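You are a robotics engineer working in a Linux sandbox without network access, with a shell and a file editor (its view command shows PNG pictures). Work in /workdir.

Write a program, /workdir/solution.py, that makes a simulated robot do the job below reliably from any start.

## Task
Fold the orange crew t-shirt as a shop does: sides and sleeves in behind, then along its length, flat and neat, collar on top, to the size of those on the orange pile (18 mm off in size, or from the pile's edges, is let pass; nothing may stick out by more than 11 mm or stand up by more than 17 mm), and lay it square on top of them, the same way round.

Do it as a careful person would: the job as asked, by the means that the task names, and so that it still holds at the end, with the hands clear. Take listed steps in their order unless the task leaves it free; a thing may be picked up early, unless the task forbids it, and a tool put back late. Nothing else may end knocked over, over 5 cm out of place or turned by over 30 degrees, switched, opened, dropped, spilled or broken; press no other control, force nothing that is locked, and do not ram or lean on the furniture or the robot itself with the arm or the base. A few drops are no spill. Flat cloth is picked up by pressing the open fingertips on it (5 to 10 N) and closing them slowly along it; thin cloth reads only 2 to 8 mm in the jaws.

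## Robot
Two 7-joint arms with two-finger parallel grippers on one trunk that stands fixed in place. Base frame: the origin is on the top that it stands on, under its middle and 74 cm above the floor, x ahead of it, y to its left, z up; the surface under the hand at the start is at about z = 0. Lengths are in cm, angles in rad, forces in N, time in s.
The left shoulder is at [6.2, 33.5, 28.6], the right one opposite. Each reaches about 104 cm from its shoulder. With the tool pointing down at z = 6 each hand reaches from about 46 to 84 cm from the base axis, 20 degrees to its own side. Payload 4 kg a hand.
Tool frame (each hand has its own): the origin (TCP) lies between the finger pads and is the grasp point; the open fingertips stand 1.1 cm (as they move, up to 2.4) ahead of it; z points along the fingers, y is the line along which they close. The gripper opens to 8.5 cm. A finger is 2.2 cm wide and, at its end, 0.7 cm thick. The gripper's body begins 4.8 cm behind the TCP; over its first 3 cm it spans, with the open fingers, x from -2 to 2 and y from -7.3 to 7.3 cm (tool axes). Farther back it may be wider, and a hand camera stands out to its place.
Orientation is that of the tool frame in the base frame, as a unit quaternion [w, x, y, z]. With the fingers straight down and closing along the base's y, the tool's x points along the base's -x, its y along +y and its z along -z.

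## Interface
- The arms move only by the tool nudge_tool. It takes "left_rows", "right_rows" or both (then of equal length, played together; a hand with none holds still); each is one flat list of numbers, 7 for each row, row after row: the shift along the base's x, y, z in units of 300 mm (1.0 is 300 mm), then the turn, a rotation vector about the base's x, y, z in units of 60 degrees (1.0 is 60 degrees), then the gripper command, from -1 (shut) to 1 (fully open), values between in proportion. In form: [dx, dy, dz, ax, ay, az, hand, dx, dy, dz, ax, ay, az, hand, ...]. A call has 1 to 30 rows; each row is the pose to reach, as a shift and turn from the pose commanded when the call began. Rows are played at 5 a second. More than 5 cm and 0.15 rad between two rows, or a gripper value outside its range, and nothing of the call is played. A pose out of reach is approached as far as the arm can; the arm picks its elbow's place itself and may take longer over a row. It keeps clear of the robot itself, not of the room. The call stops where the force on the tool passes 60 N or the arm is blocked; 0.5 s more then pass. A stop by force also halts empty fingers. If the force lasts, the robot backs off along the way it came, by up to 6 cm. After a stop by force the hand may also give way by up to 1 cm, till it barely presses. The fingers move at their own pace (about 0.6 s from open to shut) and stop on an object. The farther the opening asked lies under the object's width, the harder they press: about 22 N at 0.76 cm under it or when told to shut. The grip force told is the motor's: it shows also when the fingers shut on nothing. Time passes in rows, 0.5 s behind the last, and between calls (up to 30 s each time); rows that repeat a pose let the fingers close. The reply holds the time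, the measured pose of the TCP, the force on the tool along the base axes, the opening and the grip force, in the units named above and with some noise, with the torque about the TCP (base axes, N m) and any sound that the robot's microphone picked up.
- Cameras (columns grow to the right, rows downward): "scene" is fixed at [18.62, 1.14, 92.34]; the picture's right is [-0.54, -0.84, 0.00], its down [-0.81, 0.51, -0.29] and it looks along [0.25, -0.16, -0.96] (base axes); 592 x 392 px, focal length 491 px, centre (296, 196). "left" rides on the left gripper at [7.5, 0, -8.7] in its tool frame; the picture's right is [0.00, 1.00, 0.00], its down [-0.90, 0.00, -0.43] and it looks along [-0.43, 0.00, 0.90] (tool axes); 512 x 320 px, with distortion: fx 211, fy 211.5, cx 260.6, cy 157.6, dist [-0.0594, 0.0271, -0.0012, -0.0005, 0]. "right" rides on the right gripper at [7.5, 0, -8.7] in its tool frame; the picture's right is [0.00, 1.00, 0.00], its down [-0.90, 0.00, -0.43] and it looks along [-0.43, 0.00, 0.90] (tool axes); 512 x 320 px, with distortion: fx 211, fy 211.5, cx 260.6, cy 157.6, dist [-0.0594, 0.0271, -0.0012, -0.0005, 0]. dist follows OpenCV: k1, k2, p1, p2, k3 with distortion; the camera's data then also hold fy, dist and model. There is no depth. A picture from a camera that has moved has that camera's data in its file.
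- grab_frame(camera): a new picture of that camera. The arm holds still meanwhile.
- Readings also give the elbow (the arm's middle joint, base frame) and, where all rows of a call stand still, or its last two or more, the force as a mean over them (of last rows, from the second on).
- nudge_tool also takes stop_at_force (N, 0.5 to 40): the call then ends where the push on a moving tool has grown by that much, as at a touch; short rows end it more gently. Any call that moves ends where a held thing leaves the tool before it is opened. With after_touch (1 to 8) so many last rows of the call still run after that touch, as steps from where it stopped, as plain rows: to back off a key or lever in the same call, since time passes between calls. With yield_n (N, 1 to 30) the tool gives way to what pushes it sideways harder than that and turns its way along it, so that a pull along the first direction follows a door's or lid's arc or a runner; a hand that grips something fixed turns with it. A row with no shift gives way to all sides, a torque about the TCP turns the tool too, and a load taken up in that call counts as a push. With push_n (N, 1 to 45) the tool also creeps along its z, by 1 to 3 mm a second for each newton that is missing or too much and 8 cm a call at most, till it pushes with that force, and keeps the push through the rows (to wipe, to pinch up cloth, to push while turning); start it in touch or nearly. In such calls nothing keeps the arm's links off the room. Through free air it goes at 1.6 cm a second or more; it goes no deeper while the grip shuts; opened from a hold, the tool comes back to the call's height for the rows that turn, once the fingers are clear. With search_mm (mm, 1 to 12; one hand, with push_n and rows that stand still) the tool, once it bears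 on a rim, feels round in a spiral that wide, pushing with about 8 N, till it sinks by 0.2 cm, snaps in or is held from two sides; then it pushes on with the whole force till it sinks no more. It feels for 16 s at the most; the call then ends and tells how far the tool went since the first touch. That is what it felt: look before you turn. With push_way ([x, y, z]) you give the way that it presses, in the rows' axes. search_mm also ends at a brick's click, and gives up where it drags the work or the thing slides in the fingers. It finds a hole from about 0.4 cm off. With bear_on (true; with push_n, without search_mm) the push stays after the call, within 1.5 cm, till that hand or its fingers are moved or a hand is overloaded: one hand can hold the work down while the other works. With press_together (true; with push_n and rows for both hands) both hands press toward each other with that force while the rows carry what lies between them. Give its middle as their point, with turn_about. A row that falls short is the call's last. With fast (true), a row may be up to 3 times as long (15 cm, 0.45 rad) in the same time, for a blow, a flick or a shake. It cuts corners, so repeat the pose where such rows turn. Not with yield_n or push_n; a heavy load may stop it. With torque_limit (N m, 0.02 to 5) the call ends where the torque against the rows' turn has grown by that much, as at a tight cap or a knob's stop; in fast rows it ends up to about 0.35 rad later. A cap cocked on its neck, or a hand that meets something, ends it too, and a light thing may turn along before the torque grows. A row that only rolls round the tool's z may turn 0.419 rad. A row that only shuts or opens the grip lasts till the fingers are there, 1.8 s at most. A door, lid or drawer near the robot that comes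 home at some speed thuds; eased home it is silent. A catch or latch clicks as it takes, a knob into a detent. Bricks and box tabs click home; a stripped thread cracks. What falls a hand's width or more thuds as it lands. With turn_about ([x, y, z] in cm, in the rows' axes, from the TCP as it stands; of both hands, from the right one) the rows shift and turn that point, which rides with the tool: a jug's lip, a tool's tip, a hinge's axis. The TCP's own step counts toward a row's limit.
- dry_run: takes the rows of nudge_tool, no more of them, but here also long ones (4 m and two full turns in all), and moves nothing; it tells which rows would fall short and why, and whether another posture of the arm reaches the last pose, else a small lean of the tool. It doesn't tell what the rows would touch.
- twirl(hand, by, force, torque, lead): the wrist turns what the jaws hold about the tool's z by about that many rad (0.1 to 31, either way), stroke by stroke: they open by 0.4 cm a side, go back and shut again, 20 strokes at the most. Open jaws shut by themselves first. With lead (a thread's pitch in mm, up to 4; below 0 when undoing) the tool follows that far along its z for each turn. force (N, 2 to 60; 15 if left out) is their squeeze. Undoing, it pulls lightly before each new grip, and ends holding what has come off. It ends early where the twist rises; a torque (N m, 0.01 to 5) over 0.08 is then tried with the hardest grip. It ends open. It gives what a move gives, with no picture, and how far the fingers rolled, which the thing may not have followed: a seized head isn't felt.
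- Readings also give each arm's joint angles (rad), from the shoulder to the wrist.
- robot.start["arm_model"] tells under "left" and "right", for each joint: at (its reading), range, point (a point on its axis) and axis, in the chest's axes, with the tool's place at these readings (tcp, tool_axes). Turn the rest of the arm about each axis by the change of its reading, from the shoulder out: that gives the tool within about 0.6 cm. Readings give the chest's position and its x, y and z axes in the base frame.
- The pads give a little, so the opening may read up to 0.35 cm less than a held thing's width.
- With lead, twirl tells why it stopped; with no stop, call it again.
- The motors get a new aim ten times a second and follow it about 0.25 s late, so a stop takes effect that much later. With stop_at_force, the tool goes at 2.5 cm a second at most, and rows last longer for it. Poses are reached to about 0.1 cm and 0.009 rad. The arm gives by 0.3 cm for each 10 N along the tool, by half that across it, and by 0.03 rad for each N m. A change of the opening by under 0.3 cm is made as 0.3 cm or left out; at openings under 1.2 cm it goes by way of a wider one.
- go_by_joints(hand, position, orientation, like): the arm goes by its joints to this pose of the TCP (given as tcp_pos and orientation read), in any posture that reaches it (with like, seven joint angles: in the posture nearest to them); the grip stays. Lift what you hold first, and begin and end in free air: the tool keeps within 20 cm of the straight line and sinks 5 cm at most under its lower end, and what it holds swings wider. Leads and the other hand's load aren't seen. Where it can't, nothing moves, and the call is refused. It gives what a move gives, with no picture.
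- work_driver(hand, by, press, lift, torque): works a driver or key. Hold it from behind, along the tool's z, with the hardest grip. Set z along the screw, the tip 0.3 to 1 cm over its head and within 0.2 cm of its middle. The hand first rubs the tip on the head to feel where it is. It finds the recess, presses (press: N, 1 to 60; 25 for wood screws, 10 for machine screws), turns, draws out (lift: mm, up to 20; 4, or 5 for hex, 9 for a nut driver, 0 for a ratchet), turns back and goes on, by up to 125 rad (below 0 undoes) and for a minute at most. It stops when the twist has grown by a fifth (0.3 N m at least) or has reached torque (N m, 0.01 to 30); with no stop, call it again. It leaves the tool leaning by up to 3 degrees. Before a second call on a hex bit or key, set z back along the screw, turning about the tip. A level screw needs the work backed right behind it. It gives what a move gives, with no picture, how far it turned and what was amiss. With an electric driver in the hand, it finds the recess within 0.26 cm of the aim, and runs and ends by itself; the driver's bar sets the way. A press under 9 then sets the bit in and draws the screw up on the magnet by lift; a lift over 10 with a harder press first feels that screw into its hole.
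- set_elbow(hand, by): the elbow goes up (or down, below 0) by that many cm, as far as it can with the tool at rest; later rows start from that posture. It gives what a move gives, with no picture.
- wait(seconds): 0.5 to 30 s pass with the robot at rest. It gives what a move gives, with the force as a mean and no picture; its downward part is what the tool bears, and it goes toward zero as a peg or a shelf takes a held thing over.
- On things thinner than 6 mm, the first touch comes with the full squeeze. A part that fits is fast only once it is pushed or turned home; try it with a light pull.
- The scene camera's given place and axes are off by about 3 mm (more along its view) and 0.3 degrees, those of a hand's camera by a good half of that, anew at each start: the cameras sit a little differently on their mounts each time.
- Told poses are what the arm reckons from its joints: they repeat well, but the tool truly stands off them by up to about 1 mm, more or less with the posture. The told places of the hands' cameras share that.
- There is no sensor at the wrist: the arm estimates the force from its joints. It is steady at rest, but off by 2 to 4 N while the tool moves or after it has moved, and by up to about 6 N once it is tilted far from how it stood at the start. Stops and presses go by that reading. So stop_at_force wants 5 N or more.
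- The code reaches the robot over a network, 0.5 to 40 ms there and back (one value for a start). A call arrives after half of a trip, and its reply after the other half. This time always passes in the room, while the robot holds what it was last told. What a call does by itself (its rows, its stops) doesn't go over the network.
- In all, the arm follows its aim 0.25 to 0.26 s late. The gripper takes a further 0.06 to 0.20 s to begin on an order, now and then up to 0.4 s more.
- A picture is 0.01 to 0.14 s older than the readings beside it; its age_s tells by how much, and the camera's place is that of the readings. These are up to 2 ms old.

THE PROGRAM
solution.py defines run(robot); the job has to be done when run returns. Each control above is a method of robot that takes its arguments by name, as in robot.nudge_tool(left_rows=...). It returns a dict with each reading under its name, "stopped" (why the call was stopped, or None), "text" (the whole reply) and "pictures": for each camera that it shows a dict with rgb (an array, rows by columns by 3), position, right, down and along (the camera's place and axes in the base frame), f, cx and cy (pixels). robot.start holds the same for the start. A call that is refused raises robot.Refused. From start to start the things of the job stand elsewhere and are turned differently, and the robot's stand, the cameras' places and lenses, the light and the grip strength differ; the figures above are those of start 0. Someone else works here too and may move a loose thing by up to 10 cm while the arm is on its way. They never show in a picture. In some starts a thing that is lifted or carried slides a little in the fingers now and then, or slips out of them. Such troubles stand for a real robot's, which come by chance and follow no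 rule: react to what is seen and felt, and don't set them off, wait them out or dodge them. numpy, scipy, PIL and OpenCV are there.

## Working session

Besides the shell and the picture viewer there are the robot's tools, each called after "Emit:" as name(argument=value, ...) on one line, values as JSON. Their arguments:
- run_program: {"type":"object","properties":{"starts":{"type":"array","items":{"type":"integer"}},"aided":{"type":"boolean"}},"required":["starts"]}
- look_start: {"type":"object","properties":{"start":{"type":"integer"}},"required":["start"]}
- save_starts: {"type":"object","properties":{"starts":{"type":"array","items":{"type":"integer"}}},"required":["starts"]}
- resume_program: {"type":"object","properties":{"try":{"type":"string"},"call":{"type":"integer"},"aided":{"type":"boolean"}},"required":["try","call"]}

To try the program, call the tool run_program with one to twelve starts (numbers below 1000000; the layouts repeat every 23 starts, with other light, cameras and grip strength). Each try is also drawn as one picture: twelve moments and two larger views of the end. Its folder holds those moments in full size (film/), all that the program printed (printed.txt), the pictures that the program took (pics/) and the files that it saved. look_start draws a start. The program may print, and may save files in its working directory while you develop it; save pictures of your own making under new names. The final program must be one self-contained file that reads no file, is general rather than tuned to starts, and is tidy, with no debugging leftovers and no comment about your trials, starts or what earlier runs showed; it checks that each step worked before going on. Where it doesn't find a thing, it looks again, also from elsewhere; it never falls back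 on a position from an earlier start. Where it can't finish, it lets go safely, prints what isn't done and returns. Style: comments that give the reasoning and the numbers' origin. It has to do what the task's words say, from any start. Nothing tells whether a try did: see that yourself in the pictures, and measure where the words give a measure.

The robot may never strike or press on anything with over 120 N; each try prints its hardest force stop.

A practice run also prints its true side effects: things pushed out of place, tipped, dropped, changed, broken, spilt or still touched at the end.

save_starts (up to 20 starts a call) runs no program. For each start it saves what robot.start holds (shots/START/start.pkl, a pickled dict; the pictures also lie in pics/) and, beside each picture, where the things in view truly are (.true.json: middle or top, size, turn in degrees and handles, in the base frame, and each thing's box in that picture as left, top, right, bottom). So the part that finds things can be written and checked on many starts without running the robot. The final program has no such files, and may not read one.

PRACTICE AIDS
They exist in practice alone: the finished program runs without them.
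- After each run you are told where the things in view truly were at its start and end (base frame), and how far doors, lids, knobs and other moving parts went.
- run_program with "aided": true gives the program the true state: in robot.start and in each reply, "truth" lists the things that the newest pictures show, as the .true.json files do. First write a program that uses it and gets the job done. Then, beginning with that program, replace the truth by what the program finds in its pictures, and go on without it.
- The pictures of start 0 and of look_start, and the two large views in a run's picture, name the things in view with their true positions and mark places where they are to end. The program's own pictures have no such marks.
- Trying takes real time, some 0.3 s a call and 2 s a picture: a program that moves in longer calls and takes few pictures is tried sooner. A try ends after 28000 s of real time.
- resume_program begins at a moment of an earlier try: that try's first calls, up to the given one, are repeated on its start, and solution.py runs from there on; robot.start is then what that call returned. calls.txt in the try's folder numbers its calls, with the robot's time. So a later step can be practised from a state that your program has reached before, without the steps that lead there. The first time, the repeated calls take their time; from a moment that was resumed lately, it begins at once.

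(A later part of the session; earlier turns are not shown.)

```bash
cd /workdir; cat src/c_see.py src/d_bench.py
```

```text
# -------------------------------------------------------------------- seeing

CELL = 0.25                         # cm for each cell of a top view

# The log of red over green does not change with shade. Over the bare top's, the
# cloth's is higher by 0.43 and the floor's by up to 0.18; the print's is lower.
# With that, the log of green over blue rises 0.6 times as much for cloth and floor
# alike; the white print's falls short of this by 0.18, a blurred edge's by 0.07.
CLOTH_RED, YELLOW_FOR_RED, PRINT_PALE = 0.43, 0.6, 0.18

# Where a hand's own open fingers show in its camera (pixels), with a margin.
OWN_FINGERS = np.array([(0, 262), (45, 243), (118, 228), (160, 182), (196, 182), (198, 228),
                        (180, 290), (342, 290), (324, 228), (326, 182), (362, 182), (404, 228),
                        (477, 243), (512, 256), (512, 320), (0, 320)])


class Picture:
    """A camera's picture, with the parts that show the robot masked out."""

    def __init__(self, data, camera, spheres):
        self.data, self.camera, self.rgb = data, camera, data["rgb"]
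        self.eye = np.array(data["position"], float)
        logs = np.log(cv2.GaussianBlur(self.rgb.astype(np.float32), (0, 0), 0.7) + 4)
        self.redness = logs[..., 0] - logs[..., 1]
        self.yellowness = logs[..., 1] - logs[..., 2]
        self.clear = np.ones(self.redness.shape, np.uint8)
        if camera in HANDS:
            cv2.fillPoly(self.clear, [OWN_FINGERS], 0)
        ball = unit([v for v in itertools.product((-1, 0, 1), repeat=3) if any(v)])
        for hand, centres in spheres.items():
            count = len(ARM_RADII) if hand == camera else len(RADII)
            for i in range(count):
                pair = [i, max(i - 1, 0)] if i < len(ARM_RADII) else [i]
                self.clear[self.covered(np.concatenate([centres[k] + ball * (RADII[k] + 1.2) for k in pair]))] = 0

    def covered(self, points):
        """The pixels that the hull of some points covers."""
        u, v = self.project(points)
        pixels, mask = np.c_[u, v][u > -9000], np.zeros(self.clear.shape, np.uint8)
        if len(pixels) > 2:
            cv2.fillConvexPoly(mask, cv2.convexHull(np.round(pixels).astype(np.int32)), 1)
        return mask > 0

    def project(self, points):
        """Pixel columns and rows of points; far outside for those not in front."""
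        c = self.data
        d = np.asarray(points, float) - self.eye
        depth = d @ np.array(c["along"])
        x, y = (d @ np.array(c[axis]) / np.maximum(depth, 1e-3) for axis in ("right", "down"))
        r2 = x * x + y * y
        bad = (depth < 1.0) | (r2 > 4.0)
        k1, k2, p1, p2, k3 = c.get("dist", [0.0] * 5)
        r2 = np.minimum(r2, 4.0)
        k = 1 + r2 * (k1 + r2 * (k2 + r2 * k3))
        u = c["f"] * (x * k + 2 * p1 * x * y + p2 * (r2 + 2 * x * x)) + c["cx"]
        v = c.get("fy", c["f"]) * (y * k + p1 * (r2 + 2 * y * y) + 2 * p2 * x * y) + c["cy"]
        return np.where(bad, -1e4, u).astype(np.float32), np.where(bad, -1e4, v).astype(np.float32)

    def sample(self, points, *layers):
        """Whether a 2-D array of points is seen, and the layers' values there."""
        u, v = self.project(points)
        rows, columns = self.clear.shape
        seen = (u > 1) & (u < columns - 2) & (v > 1) & (v < rows - 2)
        seen &= cv2.remap(self.clear, u, v, cv2.INTER_NEAREST) > 0
        return (seen, *(cv2.remap(layer, u, v, cv2.INTER_LINEAR) for layer in layers))

    def coarseness(self, points):
        """How many cm of a level plane go on one pixel at these points."""
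        d = points - self.eye
        return np.abs(d @ np.array(self.data["along"])) ** 1.5 / np.sqrt(np.abs(d[..., 2])) / self.data["f"]


class Grid:
    """Cells on a level plane: rows go along x, columns along y."""

    def __init__(self, low, high, cell=CELL):
        self.low, self.cell = np.array(low, float), cell
        self.xy = np.stack(np.meshgrid(*(np.arange(a, b, cell) for a, b in zip(low, high)),
                                       indexing="ij"), -1)
        self.shape = self.xy.shape[:2]

    def points(self, z):
        return np.concatenate([self.xy, np.full((*self.shape, 1), z)], -1)

    def read(self, layer, xy, order=1):
        index = (np.asarray(xy) - self.low) / self.cell
        return ndimage.map_coordinates(layer, np.moveaxis(index.reshape(-1, 2), -1, 0), np.float32,
                                       order=order, mode="nearest").reshape(index.shape[:-1])

    def depth(self, mask):
        """Signed distance to a mask's rim in cm, positive inside."""
        inside, outside = (cv2.distanceTransform(m.astype(np.uint8), cv2.DIST_L2, 5) for m in (mask, ~mask))
        return np.clip(np.where(mask, inside - 0.5, 0.5 - outside) * self.cell, -200, 200)

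    def disc(self, radius):
        n = 2 * int(round(radius / self.cell)) + 1
        return cv2.getStructuringElement(cv2.MORPH_ELLIPSE, (n, n))

    def morph(self, mask, operation, radius):
        return cv2.morphologyEx(mask.astype(np.uint8), operation, self.disc(radius)) > 0

    def piece(self, mask, xy):
        """The connected part of a mask that lies nearest to a point."""
        labels = ndimage.label(mask)[0]
        return labels == labels.flat[np.where(mask, norm(self.xy - xy), np.inf).argmin()]

    def outline(self, mask):
        contours = cv2.findContours(mask.astype(np.uint8), cv2.RETR_EXTERNAL, cv2.CHAIN_APPROX_NONE)[0]
        return max(contours, key=len)[:, 0, ::-1] * self.cell + self.low


class TopView:
    """Pictures laid together on a level plane: which cells are known, which show
    cloth, and how much print. `ignore` gives the corners of a thing to leave out."""

    def __init__(self, pictures, bench, centre, half, z, ignore=None, cell=CELL):
        self.pictures, self.z = pictures, z
        self.grid = grid = Grid(centre - half, centre + half, cell)
        points = grid.points(z)
        layers = []
        for pic in pictures:
            seen, red, yellow, rgb = pic.sample(points, pic.redness, pic.yellowness, pic.rgb)
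            if ignore is not None:
                seen &= pic.sample(points, pic.covered(ignore).astype(np.float32))[1] < 0.5
            red, yellow = (layer - wood for layer, wood in zip((red, yellow), bench.wood_colour(pic)))
            red = np.where(rgb[..., 0] > 240, np.maximum(red, yellow / YELLOW_FOR_RED), red)    # red is overexposed
            pale = (YELLOW_FOR_RED * red - yellow) * (rgb[..., 1] > 0.7 * np.median(pic.rgb[..., 1]))
            # A slanting view is as bad as a coarse one: it shifts whatever stands up.
            slant = norm(points[..., :2] - pic.eye[:2]) / (pic.eye[2] - z)
            unsure = 0.0 if pic.camera in HANDS else 0.15       # the scene camera is the worse mounted
            layers.append((red, pale, np.where(seen, pic.coarseness(points) + 0.25 * slant + unsure, np.inf)))
        reds, pales, coarse = (np.array(layer) for layer in zip(*layers))
        best = coarse.min(0)
        self.known = np.isfinite(best)
        # Cloth is where all good views show it; that drops the sides of raised folds.
        self.red = np.where(self.known, np.where(coarse <= 1.25 * best, reds, np.inf).min(0), 0.0)
        self.on_top = bench.depth(grid.xy) > 0
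        orange = grid.morph(self.red > CLOTH_RED * np.where(self.on_top, 0.5, 0.7), cv2.MORPH_OPEN, 0.5)
        # The print makes pale holes and notches in the orange.
        red, pale = (np.take_along_axis(layer, coarse.argmin(0)[None], 0)[0] for layer in (reds, pales))
        pale = grid.morph(self.known & (pale > 0.65 * PRINT_PALE), cv2.MORPH_OPEN, 0.5) & (grid.depth(orange) > -5)
        printed = ndimage.binary_propagation(pale & grid.morph(orange, cv2.MORPH_CLOSE, 3.0), mask=pale)
        self.cloth = ndimage.binary_fill_holes(grid.morph(orange | printed, cv2.MORPH_CLOSE, 1.0)) & self.known
        inner = grid.morph(self.cloth, cv2.MORPH_ERODE, 1.0) & (grid.depth(printed) > -4)
        self.print = np.clip((0.7 - red / CLOTH_RED) / 0.5, 0, 1) * (inner | printed)


def view_ways(arm, target, height, long_way=None):
    """Ways (as in Rig.trial) for the hand's camera to have the target in the middle
    of the picture's clear upper part (15 degrees over its axis), from as nearly
    straight above as may be and with `long_way` across the picture."""
    out = arm.outward(target)
    ups = heading(bearing(out) + np.array([0, 30, -30, 60, -60]))
    if long_way is not None:
        ups = heading(bearing(long_way) + np.array([90, -90, 70, -70, 110, -110]))
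    ways = []
    for up, back, aside in itertools.product(ups, (0, 8, -8, 16, -16, 26, 38), (0, 10, -10, 20, -20)):
        eye = at(target - out * back + left_of(out) * aside, height)
        sight = unit(at(target) - eye)
        right = unit(np.cross(sight, at(up)))
        z = spin(right, CAMERA_PITCH - 15) @ sight
        r = np.column_stack([np.cross(right, z), right, z])
        skew = 0 if long_way is None else abs(up @ long_way)
        ways.append(((back ** 2 + aside ** 2) / 800 + 0.5 * skew, [(eye - r @ CAMERA_PLACE, r)], None))
    return ways


# ----------------------------------------------------------------- the bench

class Slab(Frame):
    """A folded shirt: its middle, the direction from its collar to its fold, its
    length and width, and the height of its top."""

    def __init__(self, centre, along, size, top):
        super().__init__(centre, along, left_of(along))
        self.centre, self.along, self.size, self.top = self.origin, self.first, np.array(size), top

    def distance(self, xy):
        """How far points lie outside the rectangle; negative inside."""
        d = np.abs(self.local(xy)) - self.size / 2
        return norm(np.maximum(d, 0)) + np.minimum(d.max(-1), 0)

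    def corners(self, margin=0.0):
        return self.world(np.array([(1, 1), (1, -1), (-1, -1), (-1, 1)]) * (self.size / 2 + margin))

    def box(self, margin):
        return np.array([at(xy, z) for xy in self.corners(margin) for z in (0.0, self.top)])


class Bench:
    """What is known of the top that the robot stands on: its front edge, the walls
    round it, what stands on it, and the pile."""

    def __init__(self, rig):
        self.rig, self.pile = rig, None
        self.grid = Grid((-50, -100), (120, 130), 1.0)
        self.bare = np.zeros(self.grid.shape, bool)
        self.seen = np.zeros(self.grid.shape, bool)
        self.steps = []
        self.columns = np.array([arm.shoulder[:2] for arm in rig.arms.values()])
        self.start_spheres = np.concatenate([rig.spheres(h)[0] for h in HANDS])
        self.colours = {}

    def depth(self, xy):
        """Distance in from the front edge."""
        return self.offset - xy @ self.normal

    def wood_colour(self, pic):
        """The bare top's redness and yellowness in a picture; where too little of it
        shows, those last seen by that camera."""
        seen, red, yellow = pic.sample(self.grid.points(0), pic.redness, pic.yellowness)
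        seen &= (self.depth(self.grid.xy) > 2) & (self.depth(self.grid.xy) < 65)
        if pic.camera in self.colours:
            known = self.colours[pic.camera]
            seen &= (np.abs(red - known[0]) < 0.15) & (yellow > known[1] - 0.15)
        if seen.sum() > 150:
            self.colours[pic.camera] = np.median(red[seen]), np.median(yellow[seen])
        return self.colours.get(pic.camera, (0.22, 0.34))      # the usual figures for this wood

    def find_edge(self, pictures):
        """The front edge is the longest straight line with the redder floor beyond it."""
        grid = Grid((-20, -90), (110, 110), 0.5)
        for pic in pictures:
            seen, red = pic.sample(grid.points(0), pic.redness)
            plain = ndimage.binary_erosion(seen & (np.abs(red - np.median(red[seen])) < 0.3), iterations=4)
            slope = np.stack([ndimage.gaussian_filter(red, 1.5, order=o) for o in ((1, 0), (0, 1))], -1) / grid.cell
            steep = plain & (norm(slope) > 0.02)
            self.steps.append(np.c_[grid.xy[steep], slope[steep]])
        steps = np.concatenate(self.steps)
        xy, slope, lines = steps[:, :2], steps[:, 2:], []
        for normal in heading(np.arange(-85, 85, 0.5)):
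            votes = np.clip(slope @ normal, -0.08, 0.08) * (np.abs(unit(slope) @ normal) > 0.9)
            bins = np.arange(0, 90, 0.25) + (self.columns @ normal).max()
            tally = ndimage.gaussian_filter1d(np.histogram(xy @ normal, bins, weights=votes)[0], 2)
            lines.append((tally.max(), bins[tally.argmax()] + 0.125, normal))
        _, self.offset, self.normal = max(lines, key=lambda line: line[0])
        self.along = left_of(self.normal)

    def learn(self, pictures):
        """Add pictures to the map of the top."""
        grid = self.grid
        on_top = self.depth(grid.xy) > 0
        for pic in pictures:
            seen, red, yellow = pic.sample(grid.points(0), pic.redness, pic.yellowness)
            red, yellow = (layer - wood for layer, wood in zip((red, yellow), self.wood_colour(pic)))
            # Walls and things are greyer or bluer than wood; cloth lies on wood.
            cloth = ndimage.binary_fill_holes(grid.morph(seen & (red > 0.1), cv2.MORPH_CLOSE, 2))
            bare = seen & on_top & (((np.abs(red) < 0.1) & (yellow > -0.09)) | cloth)
            self.bare |= grid.morph(bare, cv2.MORPH_OPEN, 2)
            self.seen |= seen & on_top
        # A wall is taken to stand just behind the farthest bare top seen that way, or
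        # behind the arms as they stood at first, and 13 cm or more from a shoulder.
        self.rig.walls = []
        taken = grid.morph(self.seen & ~grid.morph(self.bare, cv2.MORPH_CLOSE, 2), cv2.MORPH_OPEN, 2)
        for normal in (-self.normal, self.along, -self.along):
            offset = max(np.sort(grid.xy[self.bare] @ normal)[-40] - 1, (self.columns @ normal).max() + 13,
                         (self.start_spheres[:, :2] @ normal + np.tile(RADII, 2)).max() + 2)
            self.rig.walls.append((normal, offset))
            taken |= grid.xy @ normal > offset
        for foot in (*self.columns, (0.0, 0.0)):
            taken |= norm(grid.xy - foot) < 6.0
        self.clearance = grid.depth(~taken)

    def clear(self, xy):
        """Distance from whatever stands on the top, the pile apart."""
        return self.grid.read(self.clearance, xy)

    def room(self, xy):
        """Distance from anything that is not bare top."""
        room = np.minimum(self.depth(xy), self.clear(xy))
        return room if self.pile is None else np.minimum(room, self.pile.distance(xy))

    def fence(self, xy):
        """Distance from the line of the columns and the mast. Cloth that is taken across
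        that line catches on them."""
        column, half = self.columns.max(0), np.abs(xy)[..., 1:] * [0, 1] + xy[..., :1] * [1, 0]
        return norm(half - column * np.clip(half @ column / (column @ column), 0, 1)[..., None]) - 6.0

    def cramp(self, xy):
        """A price for cloth that lies on points (the last axis but one). Lying partly
        on the pile or hanging over the edge is less bad than meeting a column; with
        a quarter over the edge it may slide to the floor."""
        over, clear = np.clip(-self.depth(xy) / 3, 0, 1).mean(-1), np.minimum(self.clear(xy), self.fence(xy))
        return (short(clear, 1.0).max(-1) / 5 + 3 * (clear < 0).mean(-1)
                + 2 * over + (over / 0.15) ** 4 + 6 * np.clip(1 - self.pile.distance(xy) / 2, 0, 1).mean(-1))


# A shirt of the pile as it shows from above, in its own axes: its size, and the
# print's bar and emblem as (from, to, half width).
SLAB_SIZE = np.array([23.6, 21.0])
SLAB_PRINT = ((7.0, 9.3, 6.0, 1.0), (-1.2, 6.1, 3.7, 0.45))


def print_pattern(uv):
    """How much print a folded shirt shows at points of its own."""
    return sum(share * np.clip(np.minimum(np.minimum(uv[..., 0] - a, b - uv[..., 0]),
                                          half - np.abs(uv[..., 1])) + 0.5, 0, 1)
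               for a, b, half, share in SLAB_PRINT)


def find_print(view, where):
    """The frame (as a Slab's) in which the print's pattern best matches the print that
    shows within a mask, and their correlation."""
    grid, uv = view.grid, Grid((-4, -9), (12, 9), 0.5).xy.reshape(-1, 2)
    shown, pattern = ndimage.gaussian_filter(view.print * where, 0.5 / grid.cell), print_pattern(uv)
    middle = np.average(grid.xy.reshape(-1, 2), 0, shown.ravel() + 1e-9)
    weight = np.average(uv, 0, pattern)

    def frame(pose):
        return facing(middle + pose[:2] - turned(weight, pose[2]), pose[2])

    def mismatch(pose):
        values = grid.read(shown, frame(pose).world(uv))
        return -unit(values - values.mean()) @ unit(pattern - pattern.mean())

    first = min((np.array([0.0, 0.0, turn]) for turn in range(0, 360, 10)), key=mismatch)
    best = optimize.minimize(mismatch, first, method="Nelder-Mead", options={
        "initial_simplex": first + np.diag([1, 1, 5, 0])[:, :3], "xatol": 0.02})
    return frame(best.x), -best.fun


def find_slab(view, near=None, within=np.inf):
    """The place in a view that looks most like a folded shirt, and how much so
    (1 at best): cloth within the rectangle, none round it, the print in its place."""
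    grid, step = view.grid, int(round(1.0 / view.grid.cell))
    cloth, printed = (cv2.blur(layer.astype(np.float32), (step, step))[::step, ::step]
                      for layer in (view.known * (2.0 * view.cloth - 1), view.print))
    xy = grid.xy[::step, ::step]
    kernel = Grid((-20, -20), (21, 21), 1.0).xy
    allowed = np.ones(cloth.shape, bool) if near is None else norm(xy - near) < within
    best = (-np.inf, None)
    for along in heading(np.arange(0, 360, 6)):
        slab = Slab((0, 0), along, SLAB_SIZE, view.z)
        d, pattern = slab.distance(kernel), print_pattern(slab.local(kernel))
        inside, ring = d < -0.5, (d > 0.5) & (d < 3)
        shape = 0.3 * inside / inside.sum() - 0.2 * ring / ring.sum()
        pattern = (pattern - pattern[inside].mean()) * inside
        score = sum(cv2.filter2D(layer, -1, weights.astype(np.float32), borderType=cv2.BORDER_CONSTANT)
                    for layer, weights in ((cloth, shape), (printed, 0.5 * pattern / (pattern ** 2).sum())))
        k = np.unravel_index(np.where(allowed, score, -np.inf).argmax(), score.shape)
        if score[k] > best[0]:
            best = (score[k], Slab(xy[k], along, SLAB_SIZE, view.z))
    return best[1], best[0]


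def fit_slab(view, slab):
    """Fit the rectangle to the cloth's outline: its sides give the direction, and
    the outer tenth of the outline on each side gives that side's place."""
    body = view.grid.morph(view.cloth | (slab.distance(view.grid.xy) < -2.5), cv2.MORPH_OPEN, 0.5)
    rim = view.grid.outline(view.grid.piece(body, slab.centre))
    rim = rim[(np.abs(slab.distance(rim)) < 3.5) & (view.grid.read(view.grid.depth(view.known), rim) > 1)]
    for _ in range(3):
        uv = slab.local(rim)
        slopes, bounds = [], np.zeros((2, 2))
        for axis, sign in itertools.product((0, 1), (-1, 1)):
            side = uv[(sign * uv[:, axis] > slab.size[axis] / 2 - 3.5)
                      & (np.abs(uv[:, 1 - axis]) < slab.size[1 - axis] / 2 - 3)]
            if len(side) < 6 / view.grid.cell:
                bounds[axis, (sign + 1) // 2] = np.nan
                continue
            bounds[axis, (sign + 1) // 2] = sign * (np.percentile(sign * side[:, axis], 90) + view.grid.cell / 2)
            if (axis, sign) != (0, -1):             # the collar's end is not straight
                slopes.append(np.polyfit(side[:, 1 - axis], side[:, axis], 1)[0] * (1 if axis else -1))
        for axis in (0, 1):                         # a hidden side is taken from its opposite
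            low, high = bounds[axis]
            if np.isnan(low) or np.isnan(high):
                middle = np.nan_to_num(np.fmax(low + slab.size[axis] / 2, high - slab.size[axis] / 2))
                bounds[axis] = middle + slab.size[axis] * np.array([-0.5, 0.5])
        along = turned(slab.along, np.degrees(np.mean(slopes)) if slopes else 0.0)
        slab = Slab(slab.world(bounds.mean(1)), along, bounds[:, 1] - bounds[:, 0], slab.top)
    return slab


def print_height(pictures, slab):
    """The height at which two pictures from different places agree on the print."""
    uv = Grid((-3, -8), (11, 8)).xy
    heights, agreement = np.arange(1.0, 12.0, 0.2), []
    for z in heights:
        points = np.concatenate([slab.world(uv), np.full((*uv.shape[:2], 1), z)], -1)
        (seen_a, a), (seen_b, b) = (pic.sample(points, pic.redness) for pic in pictures)
        both = seen_a & seen_b
        agreement.append(np.corrcoef(a[both], b[both])[0, 1] if both.mean() > 0.5 else -1)
    return heights[np.argmax(agreement)], max(agreement)
```

```bash
cd /workdir; cat src/e_shirt.py
```

```text
# ----------------------------------------------------------------- the shirt

# The shirt as measured lying flat: u runs from the hem to the collar, v across.
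HEM, ARMPIT, TIP, SEAM, NECK = np.array([(0, 17.7), (31, 17.25), (38.4, 26.5), (43.3, 14.5), (47.7, 5.6)])
HALF_OUTLINE = np.array([HEM, ARMPIT, (30.8, 21.1), TIP, SEAM, NECK, (46.8, 2.5)])
OUTLINE = np.concatenate([HALF_OUTLINE, HALF_OUTLINE[::-1] * [1, -1]])
MIRROR = np.array([1.0, -1.0])
SLEEVE_TOP = np.array([42.0, 17.7])         # on its upper edge, in line with the shirt's side
DIAGONAL = norm(TIP - HEM * MIRROR)
LENGTH = NECK[0]
SLAB_MIDDLE = 36.4              # where the pile's shirts have their middle, going by the print
HALF_WIDTH = 9.8                # with both sides folded in; the last fold spreads it to the pile's
STRIP = np.array([(0, 1), (LENGTH, 1), (LENGTH, -1), (0, -1)]) * [1, HALF_WIDTH]


def along_rim(polygon, step=1.0):
    """Points at even steps round a polygon."""
    closed = np.concatenate([polygon, polygon[:1]])
    way = np.r_[0, np.cumsum(norm(np.diff(closed, axis=0)))]
    return np.column_stack([np.interp(np.arange(0, way[-1], step), way, c) for c in closed.T])


def inside(polygon, points):
    """Signed distance of points to a polygon's rim, positive inside."""
    contour = polygon.astype(np.float32)
    return np.array([cv2.pointPolygonTest(contour, (float(x), float(y)), True)
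                     for x, y in points.reshape(-1, 2)]).reshape(points.shape[:-1])


def spread_over(polygon, step=6.0):
    """Points evenly over a polygon, with its corners."""
    points = Grid(polygon.min(0) + 1, polygon.max(0), step).xy.reshape(-1, 2)
    return np.concatenate([points[inside(polygon, points) > 0], polygon])


def shirt_in(frames, first, second):
    """The shirt's own frame, where it trails behind two held points of its +v side."""
    t = unit(first - second)
    own = Frame((first + second) / 2, t, -left_of(t))
    return Frame(frames.world(own.local(np.zeros(2))), *(frames.way(np.array([own.first[k], own.second[k]])) for k in (0, 1)))


class Cloth:
    """The shirt in a view: its cells and its rim. For each point of the rim: whether it
    is a true edge on the bare top, and the way that points out of the cloth."""
    STEP = 0.5                  # between the rim's points

    def __init__(self, view, bench):
        self.view, grid = view, view.grid
        cloth = view.cloth & (bench.depth(grid.xy) > -4)
        by_pile = bench.pile.distance(grid.xy)
        # Cloth on both sides of the pile may be one piece that lies across it.
        labels, count = ndimage.label(cloth | (~view.known & (by_pile < 5)))
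        areas = np.bincount(labels[cloth], minlength=count + 1) * grid.cell ** 2
        self.area = areas.max()
        if self.area < 100:             # even a tight heap covers twice that
            raise Trouble("the shirt is not in sight")
        self.mask = cloth & (labels == areas.argmax())
        self.mask &= grid.morph(grid.morph(self.mask, cv2.MORPH_OPEN, 1.0), cv2.MORPH_DILATE, 4.0)
        self.cells = grid.xy[self.mask]
        self.centre = self.cells.mean(0)
        self.depth = grid.depth(self.mask)
        self.sure = view.known & (bench.depth(grid.xy) > 0.5)
        self.sure[[0, -1]] = self.sure[:, [0, -1]] = False
        self.rim = rim = along_rim(ndimage.gaussian_filter1d(grid.outline(self.mask), 1.5, 0, mode="wrap"), self.STEP)
        self.true_edge = grid.read(grid.depth(self.sure), rim) > 0.7
        self.unseen = (~self.true_edge & (bench.depth(rim) > 2) & (bench.pile.distance(rim) > 5)).sum() * self.STEP
        # Within 4 cm of an edge point: where the cloth's weight lies, and its share,
        # which is a half on a straight edge and a quarter at a square corner.
        disc = grid.disc(4.0).astype(np.float32)
        self.share, *middle = (grid.read(cv2.filter2D((self.mask * layer).astype(np.float32), -1, disc / disc.sum()), rim)
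                               for layer in (1.0, grid.xy[..., 0], grid.xy[..., 1]))
        self.out = unit(rim - np.column_stack(middle) / self.share[:, None])
        self.corners = np.flatnonzero((self.share == ndimage.minimum_filter1d(self.share, 11, mode="wrap"))
                                      & (self.share < 0.44))
        self.print_area = (view.print * self.mask).sum() * grid.cell ** 2
        # A whole print lying flat covers 60 cm2 and correlates with its pattern by 0.9.
        self.print_frame, match = find_print(view, self.mask)
        for picture in view.pictures if self.print_area > 42 and match < 0.88 else ():
            # Where it lies high, it shows double at the seam of two pictures.
            alone = TopView([picture], bench, self.print_frame.origin, 20, 1.5, bench.pile.box(1.5))
            found = find_print(alone, grid.read(self.depth, alone.grid.xy) > 0)
            self.print_frame, match = max((self.print_frame, match), found, key=lambda pair: pair[1])
        self.shirt = None
        if self.print_area > 42 and match > 0.85:
            self.shirt = facing(self.print_frame.world((SLAB_MIDDLE, 0)), bearing(-self.print_frame.first))

    def nearest(self, xy):
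        """The rim's point that lies nearest to a place, corners preferred."""
        return (norm(self.rim - xy) + 15 * self.share).argmin()

    def gap(self, xy):
        """How far points (the last axis but one) lie off the cloth's edge, on average."""
        grid = self.view.grid
        return np.where(grid.read(self.sure.astype(np.float32), xy) > 0.5, np.abs(grid.read(self.depth, xy)), 1.5).mean(-1)

    def flanks(self):
        """Stretches of the rim that look like the shirt's side: from the hem's corner by the
        armpit's notch to the sleeve's tip, and on along the shoulder. They come as their
        unlikeness and the two points of the rim by which to lift them. Held by the sleeve's
        very tip the chest may pleat, so a point 9.5 cm beyond it is better; but only where
        the shoulder lies open, or that edge is a fold of several layers."""
        rim, share, count, found = self.rim, self.share, len(self.rim), []
        hollow = dot(np.roll(rim, 6, 0) + np.roll(rim, -6, 0) - 2 * rim, self.out)
        notches = np.flatnonzero((hollow == ndimage.maximum_filter1d(hollow, 15, mode="wrap")) & (hollow > 1.2))
        for armpit, way in itertools.product(notches, (1, -1)):
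            options = []
            for hem, tip in itertools.permutations(self.corners, 2):
                side, sleeve = (way * steps % count * self.STEP for steps in (armpit - hem, tip - armpit))
                if not (18 < side < 38 and 7 < sleeve < 20):
                    continue
                first = unit(rim[armpit] - rim[hem])
                frame = Frame((0, 0), first, left_of(first) * np.sign(left_of(first) @ self.out[armpit]))
                frame.origin = rim[armpit] - frame.way(ARMPIT)
                beyond, neck = ((tip + way * int(far / self.STEP)) % count for far in (9.5, 22))
                shorter = frame.local(rim[hem])[0]      # pleats shorten the side; nothing lengthens it
                off = [shorter / (5 if shorter > 0 else 2), (side - ARMPIT[0] + shorter) / 2,
                       norm(frame.local(rim[tip]) - TIP) / 4, norm(frame.local(rim[beyond]) - SLEEVE_TOP) / 4,
                       *short(0.27, share[[hem, tip]]) / 0.08]
                options.append((norm(np.array(off)), tip, beyond, neck, hem))
            for unlike, tip, beyond, neck, hem in sorted(options)[:1]:
                shoulder_open = norm(rim[neck] - rim[armpit]) > 18
                found += [(unlike, (beyond, hem)), (unlike + 0.6, (tip, hem))] if shoulder_open else [(unlike, (tip, hem))]
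        return found

    def corner_pairs(self):
        """The like for any two corners that are about as far apart as a side's ends."""
        pairs = [(norm(self.rim[a] - self.rim[b]), [a, b]) for a, b in itertools.combinations(self.corners, 2)]
        return [(abs(apart - norm(TIP - HEM)) / 8 + 6 * short(0.2, self.share[ends]).sum(), tuple(ends))
                for apart, ends in pairs if 30 < apart < 43]

    def fit_corner(self, shirt):
        """Fit the flat shirt's hem and side to the cloth round their corner, from a frame
        on. Returns the new frame and the gap that is left within 10 cm of the corner."""
        grid, rim = self.view.grid, along_rim(OUTLINE)
        away = norm(rim - HEM)
        weights, sure = np.exp(-(away / 14) ** 2), self.sure.astype(np.float32)

        def misfit(change):
            xy = shirt.moved(HEM, change[:2], change[2]).world(rim)
            return weights * grid.read(self.depth, xy) * grid.read(sure, xy)

        def slopes(change):     # over steps that are longer than a cell's grain
            return np.column_stack([(misfit(change + step) - misfit(change - step)) / 0.4 for step in 0.2 * np.eye(3)])

        first = np.r_[self.rim[self.nearest(shirt.world(HEM))] - shirt.world(HEM), 0.0]
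        change = optimize.least_squares(misfit, first, slopes, loss="cauchy", f_scale=0.6, x_scale=[1, 1, 2]).x
        fitted = shirt.moved(HEM, change[:2], change[2])
        return fitted, self.gap(fitted.world(rim[away < 11])) + short(6.0, norm(change[:2])) + short(20.0, abs(change[2]))

    def fit_shoulder(self, shirt):
        """The like for the shoulder; the print tells all but how far up it lies."""
        rim = along_rim(OUTLINE)
        shifts = np.arange(-2.5, 1.6, 0.2)[:, None] * [1, 0]
        gaps = [self.gap(shirt.world(rim[(rim[:, 0] > 40) & (np.abs(rim[:, 1] - 8) < 7)] + shift)) for shift in shifts]
        return Frame(shirt.world(shifts[np.argmin(gaps)]), shirt.first, shirt.second), min(gaps)

    def sides(self, frame, places):
        """Where the cloth begins and ends along the frame's second axis, at places on its first."""
        u, v = frame.local(self.cells).T
        rows = [v[np.abs(u - place) < 0.5] for place in places]
        return np.array([(row.min(), row.max()) if len(row) else (0.0, 0.0) for row in rows])

    def strip(self):
        """The frame of a shirt with its sides folded in, its length and its sides."""
        _, size, degrees = cv2.minAreaRect(self.rim.astype(np.float32))
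        first = heading(degrees + 90 * (size[1] > size[0]))
        first *= np.sign((self.print_frame.origin - self.centre) @ first) or 1
        frame = Frame(self.centre, first, left_of(first))
        for _ in range(2):
            hem, neck = np.percentile(frame.local(self.cells)[:, 0], [0.3, 99.9])
            places = hem + np.arange(2.0, 39.0)
            slope, offset = np.polyfit(places - hem, self.sides(frame, places).mean(1), 1)
            first = unit(frame.way((1, slope)))
            frame = Frame(frame.world((hem, offset)), first, left_of(first))
        return frame, neck - hem, self.sides(frame, np.arange(2.0, 43.0))
```

```bash
cd /workdir; cat src/f_hands.py
```

```text
# ------------------------------------------------------------ handling cloth

HOVER = 9.0                     # fingertips over the cloth before a pinch


class Hold:
    """A pinch at a point of the cloth's edge, `out` pointing off the cloth.

    Without `across`, one fingertip is set down `bite` inside the edge and stays
    there, while the other sweeps the edge up against it. With it, both are set
    down `bite` inside and close along that direction, raising a small ridge.
    `swings` are turns of the closing line that do as well, `splays` leans that keep
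    two hands apart, `support` the height of what the cloth lies on."""

    def __init__(self, point, out, bite=3.0, opening=5.0, across=None, swings=(0,), splays=((0, 0),), support=0.0):
        self.point, self.out, self.across = np.array(point), unit(out), across
        self.bite, self.opening, self.swings, self.splays, self.support = bite, opening, swings, np.array(splays, float), support

    def closing(self, swing):
        return turned(self.out if self.across is None else self.across, swing)

    def spots(self, swing):
        """The middle between the fingertips when they touch down, and when shut."""
        if self.across is not None:
            return (self.point - self.out * self.bite,) * 2
        shut = self.point - self.closing(swing) * (self.bite - 0.2)
        return shut + self.closing(swing) * (self.opening / 2 - 0.2), shut

    def fingers(self, swing):
        """Where the two fingertips touch down."""
        return self.spots(swing)[0] + np.outer((1, -1), self.closing(swing)) * (self.opening / 2 + 0.4)

    def placed(self, frame):
        """This hold, given in a frame, as it is on the top."""
        return Hold(frame.world(self.point), frame.way(self.out), self.bite, self.opening,
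                    None if self.across is None else frame.way(self.across),
                    [swing * frame.handedness() for swing in self.swings], frame.way(self.splays), self.support)


def turn_price(degrees):
    """For turning the line between two hands that hold the shirt."""
    return (degrees / 100) ** 4


def drawn_out(hang, draw):
    """The stops (as in Lay) that draw out a shirt which hangs down by `hang`. Its far end is
    set down early and dragged, which uncurls it. The hands sink no faster than they go on;
    what a short draw leaves is let down in a fold at the end."""
    begin, top = draw - 3, 0.83 * hang
    low = max(top - begin, 4.5)
    return [(draw, hang + 4, 0), *((begin * (1 - f), top + (low - top) * f, 24 * f) for f in (0.0, 0.5, 1.0)), (0.0, 3.3, 30)]


def doubled_under(hang, draw):
    """The stops that lay only the nearest `draw` cm flat; the rest goes under it."""
    return [(draw - 15, hang + 4, 0), (draw, draw, 0), (draw - 4, draw - 2, 0), (0.4 * draw, 0.5 * draw, 14), (0.0, 3.3, 28)]


class Lay:
    """A kind of lay, and its price at every place on the bench.

    In a lay the shirt is lifted by one hold, or two that are `span` apart when taut,
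    until it hangs free; then it is drawn down onto the top so that it trails out flat
    behind the hands. It ends in a frame: the origin between the hands, the first axis
    toward the first hold, the second along the cloth.

    `paths` are (stops, price), the stops being (place on the second axis, height,
    degrees by which the fingers trail). judge(frames, stops) prices how the shirt would
    lie. `slant` is the share of their height by which the first hand goes higher, the
    second lower."""
    TURNS = np.arange(0, 360, 10)

    def __init__(self, rig, bench, span, paths, judge, slant=0.0):
        self.span, self.slant, self.paths = span, slant, [stops for stops, _ in paths]
        self.offsets = np.array([span / 2, -span / 2] if span else [0.0])
        xy = bench.grid.xy[::2, ::2].reshape(-1, 2)
        reach = np.sort([rig.reach(h, xy) for h in HANDS], 0)[len(self.offsets) - 1]
        xy = xy[(xy[:, 0] > 0) & (reach < 2) & (bench.room(xy) > 1)]
        place, turn, side = (v.ravel() for v in np.meshgrid(range(len(xy)), self.TURNS, (1, -1) if span else (1,)))
        frames = Frame(xy[place], heading(turn), left_of(heading(turn)) * side[:, None])
        frames = frames[(bench.room(self.hands_at(frames, 0.0)) > 1).all(1)]
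        parts = []
        for k, (stops, extra) in enumerate(paths):
            price = extra + self.hazard(bench, frames, stops)
            some = np.argsort(price)[:12000]
            parts.append((some, np.full(len(some), k), price[some] + judge(frames[some], stops)))
        some, self.path, self.own = (np.concatenate(v) for v in zip(*parts))
        self.frames = frames[some]
        self.prices = {hands: self.own + np.concatenate([self.effort(rig, frames[part[0]], hands, stops)
                                                         for part, stops in zip(parts, self.paths)])
                       for hands in itertools.permutations(HANDS, len(self.offsets))}
        least = np.full((2, len(self.TURNS)), 9.0)
        np.minimum.at(least, self.index(self.frames), np.min(list(self.prices.values()), 0))
        self.least = (least[:, None] + turn_price(wrap(self.TURNS[:, None] - self.TURNS))).min(2) - least.min()

    def index(self, frames):
        return (frames.handedness() < 0).astype(int), np.round(bearing(frames.first) / 10).astype(int) % len(self.TURNS)

    def onward(self, frames):
        """What this kind of lay costs more than at best, for holds that lie along the
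        first axis of the frames and are to end in a frame of the same handedness."""
        return self.least[self.index(frames)]

    def blame(self, frame):
        """Raise the price round a frame in which the lay has failed."""
        near = (norm(self.frames.origin - frame.origin) < 10) & (dot(self.frames.second, frame.second) > 0.9)
        self.prices = {hands: price + 1.0 * near for hands, price in self.prices.items()}

    def hands_at(self, frames, place):
        return frames.world(np.c_[self.offsets, place + 0 * self.offsets])

    def hazard(self, bench, frames, stops):
        """A price for what the hanging cloth would brush, and for holding it out over the
        floor, where it would be lost if it slipped; a single hand must not do that."""
        places = [place for place, _, _ in stops]
        swept = frames.world(list(itertools.product(np.linspace(-0.5, 0.5, 5 if self.span else 2) * max(self.span, 10),
                                                    np.linspace(min(places), max(places), 6))))
        return ((short(np.minimum(bench.fence(swept), bench.clear(swept)).min(1), 6.0) / 5) ** 2
                + 2 * (bench.pile.distance(swept) < 0).mean(1)
                + (short(bench.pile.distance(self.hands_at(frames, 0.0)).min(1), 7.0) / 5) ** 2
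                + (short(bench.depth(self.hands_at(frames, places[0])).mean(1), 0.0 if self.span else 12.0) / 8) ** 2)

    def effort(self, rig, frames, hands, stops):
        """A rough price for the arms."""
        price = 0.0
        for (place, z, trail), weight in ((stops[0], 0.5), (stops[2], 0.5), (stops[-1], 1.0)):
            xy = self.hands_at(frames, place)
            for k, h in enumerate(hands):
                if z < 5 and self.span:
                    price = price + rig.reach(h, xy[:, k], -frames.second, 3.0, -trail)
                else:
                    price = price + weight * rig.reach(h, xy[:, k], None, z - 3, limit=min(36 + z, 72))
            if self.span:
                price = price + weight * rig.tangle({h: xy[:, k] for k, h in enumerate(hands)})
        return price


class Hands:
    """Looking at cloth, pinching it, and laying it down."""

    def __init__(self, robot):
        self.rig = Rig(robot)
        self.bench = Bench(self.rig)

    # Looking

    def pictures_of(self, centre, long_way, height=58.0, apart=12.0):
        """Pictures of a place from both hands, side by side over it; from one, where
        there is no room for both."""
        rig = self.rig
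        left = long_way * np.sign(long_way[1] + 1e-6) * apart
        plan = rig.rehearse({h: view_ways(rig.arms[h], centre + side * left, height, long_way)
                             for h, side in zip(HANDS, (1, -1))}, breadth=90)
        if plan is None:
            return [self.picture_of(centre, height, long_way)]
        rig.begin(plan)
        pictures = [rig.picture(h) for h in HANDS]
        self.bench.learn(pictures)
        return pictures

    def picture_of(self, centre, height, long_way=None, offset=None):
        """One hand's picture of a place, from straight above it or `offset` aside."""
        rig = self.rig

        def ways(i):
            found = view_ways(rig.arms[HANDS[i]], centre, height, long_way)
            if offset is not None:
                found = [(norm((p + r @ CAMERA_PLACE)[:2] - centre - offset) / 15, [(p, r)], None)
                         for _, [(p, r)], _ in found]
            return {HANDS[i]: found}

        i, plan = rig.choose([0.2 * rig.reach(h, centre) for h in HANDS], ways)
        rig.begin(plan)
        picture = rig.picture(HANDS[i])
        self.bench.learn([picture])
        return picture

    # Pinching

    def pinch_ways(self, hand, hold):
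        """The ways (as in Rig.trial) in which a hand can take a hold. The tool leans
        only about its closing line, so that both fingertips touch."""
        arm, ways = self.rig.arms[hand], []
        for swing, splay, flip in itertools.product(hold.swings, hold.splays, (1, -1)):
            closing, (spot, _) = hold.closing(swing), hold.spots(swing)
            if hold.support == 0 and self.bench.room(hold.fingers(swing)).min() < 0.7:
                continue
            side = left_of(closing)
            lean = arm.easy_lean(at(spot, hold.support + 2), side * (splay @ side), side, 36 - norm(splay) / 2)
            r = tool_down(closing * flip, lean)
            p = tips_at(at(spot, hold.support), r, hold.opening)
            ways.append(((abs(swing) + norm(lean)) / 150, [(p + UP * HOVER, r), (p, r)], (swing, flip, tuple(splay))))
        return ways

    def carry_pose(self, hand, p, closing, wish=(0.0, 0.0), way=None, limit=60):
        """The tool at p, leaning as little off `wish` as the arm's reach allows, and high
        enough for the fingers to open without meeting the top."""
        arm = self.rig.arms[hand]
        lean = arm.easy_lean(p, np.array(wish)) if way is None else arm.easy_lean(
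            p, arm.easy_lean(p, np.array(wish), way, limit), None, 24)
        r = tool_down(closing, lean)
        return at(p, max(p[2], tips_at(UP * 0.4, r, 4.0)[2])), r

    def carry_ways(self, hand, hold, stops, way=None, pinches=None):
        """The ways to take a hold and carry it through stops: (place, turn, lean)."""
        return [(price, poses + [self.carry_pose(hand, p, turned(hold.closing(swing) * flip, turn),
                                                 turned(splay, turn) + lean, way) for p, turn, lean in stops],
                 (swing, flip, splay)) for price, poses, (swing, flip, splay) in pinches or self.pinch_ways(hand, hold)]

    def check_edge(self, hand, hold, leeway):
        """See from close above that the edge is still where it was, and aim at it anew."""
        picture = self.rig.picture(hand)
        steps = np.arange(-4.5, 4.6, 0.15)
        xy = hold.point + steps[:, None, None] * hold.out + np.linspace(-0.6, 0.6, 5)[:, None] * left_of(hold.out)
        seen, red = picture.sample(np.concatenate([xy, np.full((*xy.shape[:2], 1), 0.6)], -1), picture.redness)
        seen = seen.all(1)
        if seen[np.abs(steps) < 1.5].all():
            cloth = np.median(red, 1) - self.bench.wood_colour(picture)[0] > CLOTH_RED / 2
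            edges = steps[:-1][cloth[:-1] & ~cloth[1:] & seen[:-1] & seen[1:]] + 0.075
            if len(edges) == 0 or np.abs(edges).min() > leeway:
                raise Trouble("the cloth is no longer where it was seen")
            hold.point = hold.point + hold.out * edges[np.abs(edges).argmin()]

    def pinch(self, plan, leeway=3.0):
        """Take a plan's holds; those on an edge may have moved by `leeway`."""
        rig, holds = self.rig, plan.holds
        rig.begin(plan)
        for h, hold in holds.items():
            if hold.bite:
                self.check_edge(h, hold, leeway)
        down = {h: tips_at(at(hold.spots(plan.notes[h][0])[0], hold.support), rig.aim[h][1], hold.opening)
                for h, hold in holds.items()}
        rig.move({h: (down[h] + UP * 4, None, holds[h].opening) for h in holds} | {"rows": 3},
                 {h: (down[h] + UP * 1.2,) for h in holds}, {h: (down[h] + UP * 0.15,) for h in holds} | {"rows": 2})
        # The arm gives by 0.4 cm for 10 N: where it stands now is the cloth's level, and
        # 0.25 cm under that presses with 6 N. The tips grow longer as they close.
        rig.move({h: (tips_at(at(hold.spots(plan.notes[h][0])[1], hold.support + rig.pose(h)[0][2] - down[h][2] - 0.3),
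                              rig.aim[h][1], 0.0), None, 0.0) for h, hold in holds.items()} | {"rows": 5})
        self.check_grip(holds)

    def check_grip(self, hands):
        if any(self.rig.opening(h) < 0.12 for h in hands):      # cloth reads 0.2 cm or more
            raise Trouble("the fingers hold no cloth")

    def stretch(self, span):
        """Draw the hands apart until the cloth between them is taut, as is expected
        at about `span`: beyond that its pull grows by 1 to 2 N for each cm."""
        rig, slack = self.rig, np.inf
        way = unit(rig.aim["left"][0] - rig.aim["right"][0])
        while (apart := norm(rig.aim["left"][0] - rig.aim["right"][0])) < span + 7:
            step = 0.6 if apart > span - 4 else 1.2
            rig.move({h: (rig.aim[h][0] + way * side * step,) for h, side in zip(HANDS, (1, -1))})
            pull = (rig.force("right") - rig.force("left")) @ way / 2
            slack = min(slack, pull, 1.0)
            if pull > max(slack, -1.0) + 2.5:
                break
        self.check_grip(HANDS)
        return norm(rig.aim["left"][0] - rig.aim["right"][0])

    def let_go(self, legs):
        """Open a little while drawing off along the first leg, which leaves the cloth
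        lying flat; open fully on the way up."""
        rig = self.rig
        first, *rest = legs
        rig.withdraw({h: (rig.aim[h][0] + (p - rig.aim[h][0]) * 0.25, None, 4.0) for h, (p, r) in first.items()} | {"rows": 3},
                     first, *({h: (*pose, OPEN) for h, pose in leg.items()} for leg in rest))

    # Choosing places

    def home(self):
        """The roomiest place that both hands reach."""
        xy = self.bench.grid.xy[60:110, 60:140].reshape(-1, 2)
        price = short(self.bench.room(xy), 25) / 10 + sum(self.rig.reach(h, xy) for h in HANDS)
        return xy[(price + np.abs(xy[:, 1]) / 50).argmin()]

    def pinch_price(self, frames, *holds):
        """A rough price for taking holds (one or two) that are given in frames."""
        rig, prices, spots = self.rig, [], [frames.world(hold.spots(0)[1]) for hold in holds]
        for hands in itertools.permutations(HANDS, len(holds)):
            price = rig.tangle(dict(zip(hands, spots))) if len(holds) == 2 else 0.0
            for h, hold, spot in zip(hands, holds, spots):
                price = price + np.min([rig.reach(h, spot, frames.way(left_of(hold.closing(swing)))) + abs(swing) / 150
                                        for swing in hold.swings], 0)
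            prices.append(price)
        # Cloth seldom lies just as planned, so 3 cm of room are asked round the fingers.
        return np.min(prices, 0) + sum((short(self.bench.room(frames.world(hold.fingers(0))).min(-1), 3.0) / 2.5) ** 2
                                       for hold in holds)

    # Laying

    def plan_lay(self, holds, kind, extra=0.0):
        """The hands, the frame and the plan for a lay; `extra` is added to its frames' prices."""
        rig, frames, span, count = self.rig, kind.frames, kind.span, len(kind.own)
        start = np.array([hold.point for hold in holds])
        middle = start.mean(0)
        turn = wrap(bearing(frames.first) - bearing(start[0] - start[-1])) if span else np.zeros(count)
        # On the way to the first stop the cloth hangs under the hands and must pass the columns.
        there = frames.origin + frames.second * np.array([stops[0][0] for stops in kind.paths])[kind.path, None]
        extra = extra + turn_price(turn)
        for f in (0.25, 0.5, 0.75):
            line = heading(bearing(start[0] - start[-1]) + f * turn)[:, None] * np.linspace(-0.5, 0.5, 5)[:, None] * span
            extra = extra + short(self.bench.fence((middle + (there - middle) * f)[:, None] + line).min(1), 6.0) / 6
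        options, totals, traits = [], [], []
        for hands, price in kind.prices.items():
            pinches = {h: self.pinch_ways(h, hold) for h, hold in zip(hands, holds)}
            pinches = {h: list({way[2]: way for _, way, _, _ in rig.trial(h, ways)}.values()) for h, ways in pinches.items()}
            plan = rig.rehearse(pinches)
            if plan:
                options.append((hands, pinches))
                totals.append(price + extra + plan.cost / 2)
                traits.append(np.c_[frames.origin / 7, frames.first * 3, frames.second, np.full(count, len(options))])
        if not options:
            raise Trouble("the arms do not reach the holds")

        def build(index):
            (hands, pinches), i = options[index // count], index % count
            frame, built = frames[i], {}
            (b, z, _), *rest = kind.paths[kind.path[i]]
            # The fingers trail at the end, so that what they hold lies down forward.
            rest += [(-4, rest[-1][1] + 1.5, rest[-1][2]), (-4, 14, rest[-1][2] / 2)]
            for h, hold, a in zip(hands, holds, kind.offsets):
                # Until it is stretched the cloth keeps the slack that it had.
                near = np.sign(a) * (norm(hold.spots(0)[1] - middle) - 0.7)
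                between = (middle + frame.world((0, b))) / 2 + turned(unit(hold.point - middle), turn[i] / 2) * abs(near)
                stops = [(at(hold.spots(0)[1], 10), 0, 0), (at(between, 0.7 * z), turn[i] / 2, 0), (at(frame.world((near, b)), z), turn[i], 0)]
                stops += [(at(frame.world((a, place)), height * (1 + kind.slant * np.sign(a))), turn[i], frame.second * trail)
                          for place, height, trail in rest]
                if not span:        # a single hand turns along with its arm
                    out = rig.arms[h].outward
                    stops = [(p, wrap(bearing(out(p)) - bearing(out(hold.point))), 0) for p, _, _ in stops]
                built[h] = self.carry_ways(h, hold, stops, frame.second if span else None, pinches[h])
            return built

        index, plan = rig.choose(np.concatenate(totals), build, np.concatenate(traits))
        frame = frames[index % count]
        self.note("lay", options[index // count][0], frame.origin, round(bearing(frame.first)), round(bearing(-frame.second)), kind.paths[kind.path[index % count]][0][0], round(plan.cost, 2), np.concatenate(totals)[index], kind.own[index % count], plan)
        plan.holds, plan.frame, plan.kind = dict(zip(options[index // count][0], holds)), frame, kind
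        return plan

    def lay(self, plan):
        """Lift the shirt by a plan's holds and lay it."""
        rig, span = self.rig, plan.kind.span
        self.pinch(plan)
        try:
            rig.move(plan.leg(2), plan.leg(3), plan.leg(4))
            self.check_grip(plan.holds)
            wider = at(plan.frame.first) * (self.stretch(span) - 1.2 - span) / 2 if span else 0.0
            legs = [{h: (plan.poses[h][k][0] + wider * sign, plan.poses[h][k][1]) for h, sign in zip(plan.holds, (1, -1))}
                    for k in range(5, len(plan))]
            rig.move(*legs[:-2])
            self.check_grip(plan.holds)
            self.let_go(legs[-2:])
        except Trouble:
            plan.kind.blame(plan.frame)
            raise

    def plan_carry(self, holds, paths, way=None):
        """The plan for carrying holds through their stops."""
        orders = list(itertools.permutations(HANDS, len(holds)))
        i, plan = self.rig.choose([0.0, 0.0], lambda i: {
            h: self.carry_ways(h, hold, stops, way) for h, hold, stops in zip(orders[i], holds, paths)})
        plan.holds = dict(zip(orders[i], holds))
        return plan

    # Sliding

    def slide_room(self, xy):
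        """The least room round an outline that is slid; it may hang 3 cm over the top's edge."""
        bench = self.bench
        return np.min([bench.clear(xy), bench.pile.distance(xy) - 1, bench.depth(xy) + 4], 0).min(-1)

    def slide_price(self, starts, goals, pivot, outline):
        """A price for straight slides between frames, and for what the outline would meet."""
        shift, turn = goals.world(pivot) - starts.world(pivot), wrap(bearing(goals.first) - bearing(starts.first))
        rooms = np.array([self.slide_room(starts.moved(pivot, shift * f, turn * f).world(outline)) for f in np.linspace(0, 1, 7)])
        return norm(shift) / 150 + turn_price(1.3 * turn) + short(rooms, np.minimum(rooms[[0, -1]].min(0), 1.0)).sum(0) / 2

    def plan_slide(self, now, spots, outline, goals, prices):
        """The plan for pressing the open fingertips on spots of a folded shirt and sliding
        it over the top into one of some frames. Spots and outline are in its frame."""
        rig, pivot = self.rig, np.mean(spots, 0)
        shift, turn = goals.world(pivot) - now.world(pivot), wrap(bearing(goals.first) - bearing(now.first))
        price = prices + self.slide_price(now, goals, pivot, outline)
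        orders, totals = list(itertools.permutations(HANDS, len(spots))), []
        for hands in orders:
            totals.append(price.copy())
            for frames in (now, goals):
                places = {h: frames.world(spot) for h, spot in zip(hands, spots)}
                totals[-1] += sum(rig.reach(h, xy, limit=30.0) for h, xy in places.items()) / 2
                totals[-1] += rig.tangle(places) / 2 if len(spots) == 2 else 0.0

        def build(index):
            built, i = {}, index % len(price)
            for h, spot in zip(orders[index // len(price)], spots):
                built[h] = []
                for way in [(0, 1), (0, -1), (1, 0), (-1, 0)]:
                    poses = []
                    for f in (0.0, 0.5, 1.0):
                        frame = now.moved(pivot, shift[i] * f, turn[i] * f)
                        p, closing = at(frame.world(spot)), frame.way(way)
                        r = tool_down(closing, rig.arms[h].easy_lean(p + UP * 2, way=left_of(closing), limit=36))
                        poses.append((tips_at(p, r, OPEN), r))
                    lifted = [(p + UP * HOVER, r) for p, r in poses]
                    built[h].append((0.2 * abs(way[0]), lifted[:1] + poses + lifted[-1:], None))
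            return built

        traits = np.concatenate([np.c_[shift / 7, turn / 15, np.full(len(turn), k)] for k in range(2)])
        index, plan = rig.choose(np.concatenate(totals), build, traits)
        plan.frame = goals[index % len(price)]
        self.note("slide", orders[index // len(price)], shift[index % len(price)], turn[index % len(price)], plan.cost, prices[index % len(price)], plan)
        return plan

    def slide(self, plan):
        rig = self.rig
        rig.begin(plan)
        heights = self.press(plan.leg(1), 3.0, 5.0)
        rig.withdraw(*({h: (p + UP * heights[h], r) for h, (p, r) in plan.leg(k).items()} | {"step": 1.3} for k in (2, 3)), plan.leg(4))

    def press(self, poses, clear, force):
        """Lower the fingertips from `clear` over poses until they press with a force.
        Returns how far over the poses they have stayed."""
        rig, heights, unloaded = self.rig, dict.fromkeys(poses, clear), None
        while True:
            rig.withdraw({h: (p + UP * heights[h], r) for h, (p, r) in poses.items()})
            unloaded = unloaded or {h: rig.force(h)[2] for h in poses}
            going = [h for h in poses if rig.force(h)[2] - unloaded[h] < force and heights[h] > -0.2]
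            if not going:
                return heights
            for h in going:
                heights[h] -= 0.6 if heights[h] > 1.6 else 0.25

    def make_safe(self):
        """After a step went wrong: put down on the top what is still held, open the
        hands and raise them."""
        rig = self.rig
        rig.aim = {h: rig.pose(h) for h in HANDS}
        for h in HANDS:
            if rig.grip[h] < OPEN and rig.opening(h) < 0.12:
                rig.play({h: (rig.aim[h][0] + UP * 2, None, OPEN), "rows": 3})
        holding = [h for h in HANDS if rig.opening(h) < 3.0]
        if holding:
            middle = np.mean([rig.aim[h][0] for h in holding], 0)
            if middle[2] > 12:
                shift = self.home() - middle[:2]
                for z in (middle[2], 9.0):
                    rig.play({h: self.carry_pose(h, at(rig.aim[h][0][:2] + shift, z), rig.aim[h][1][:2, 1]) for h in holding})
                    shift = np.zeros(2)
        for h in HANDS:
            p = rig.aim[h][0]
            if rig.opening(h) < OPEN - 0.5:
                rig.play({h: (p + UP * 0.5, None, OPEN), "rows": 4})
            if p[2] < 15:
                rig.play({h: self.carry_pose(h, at(p, 16), rig.aim[h][1][:2, 1])})

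    def note(self, *words):
        pass
```

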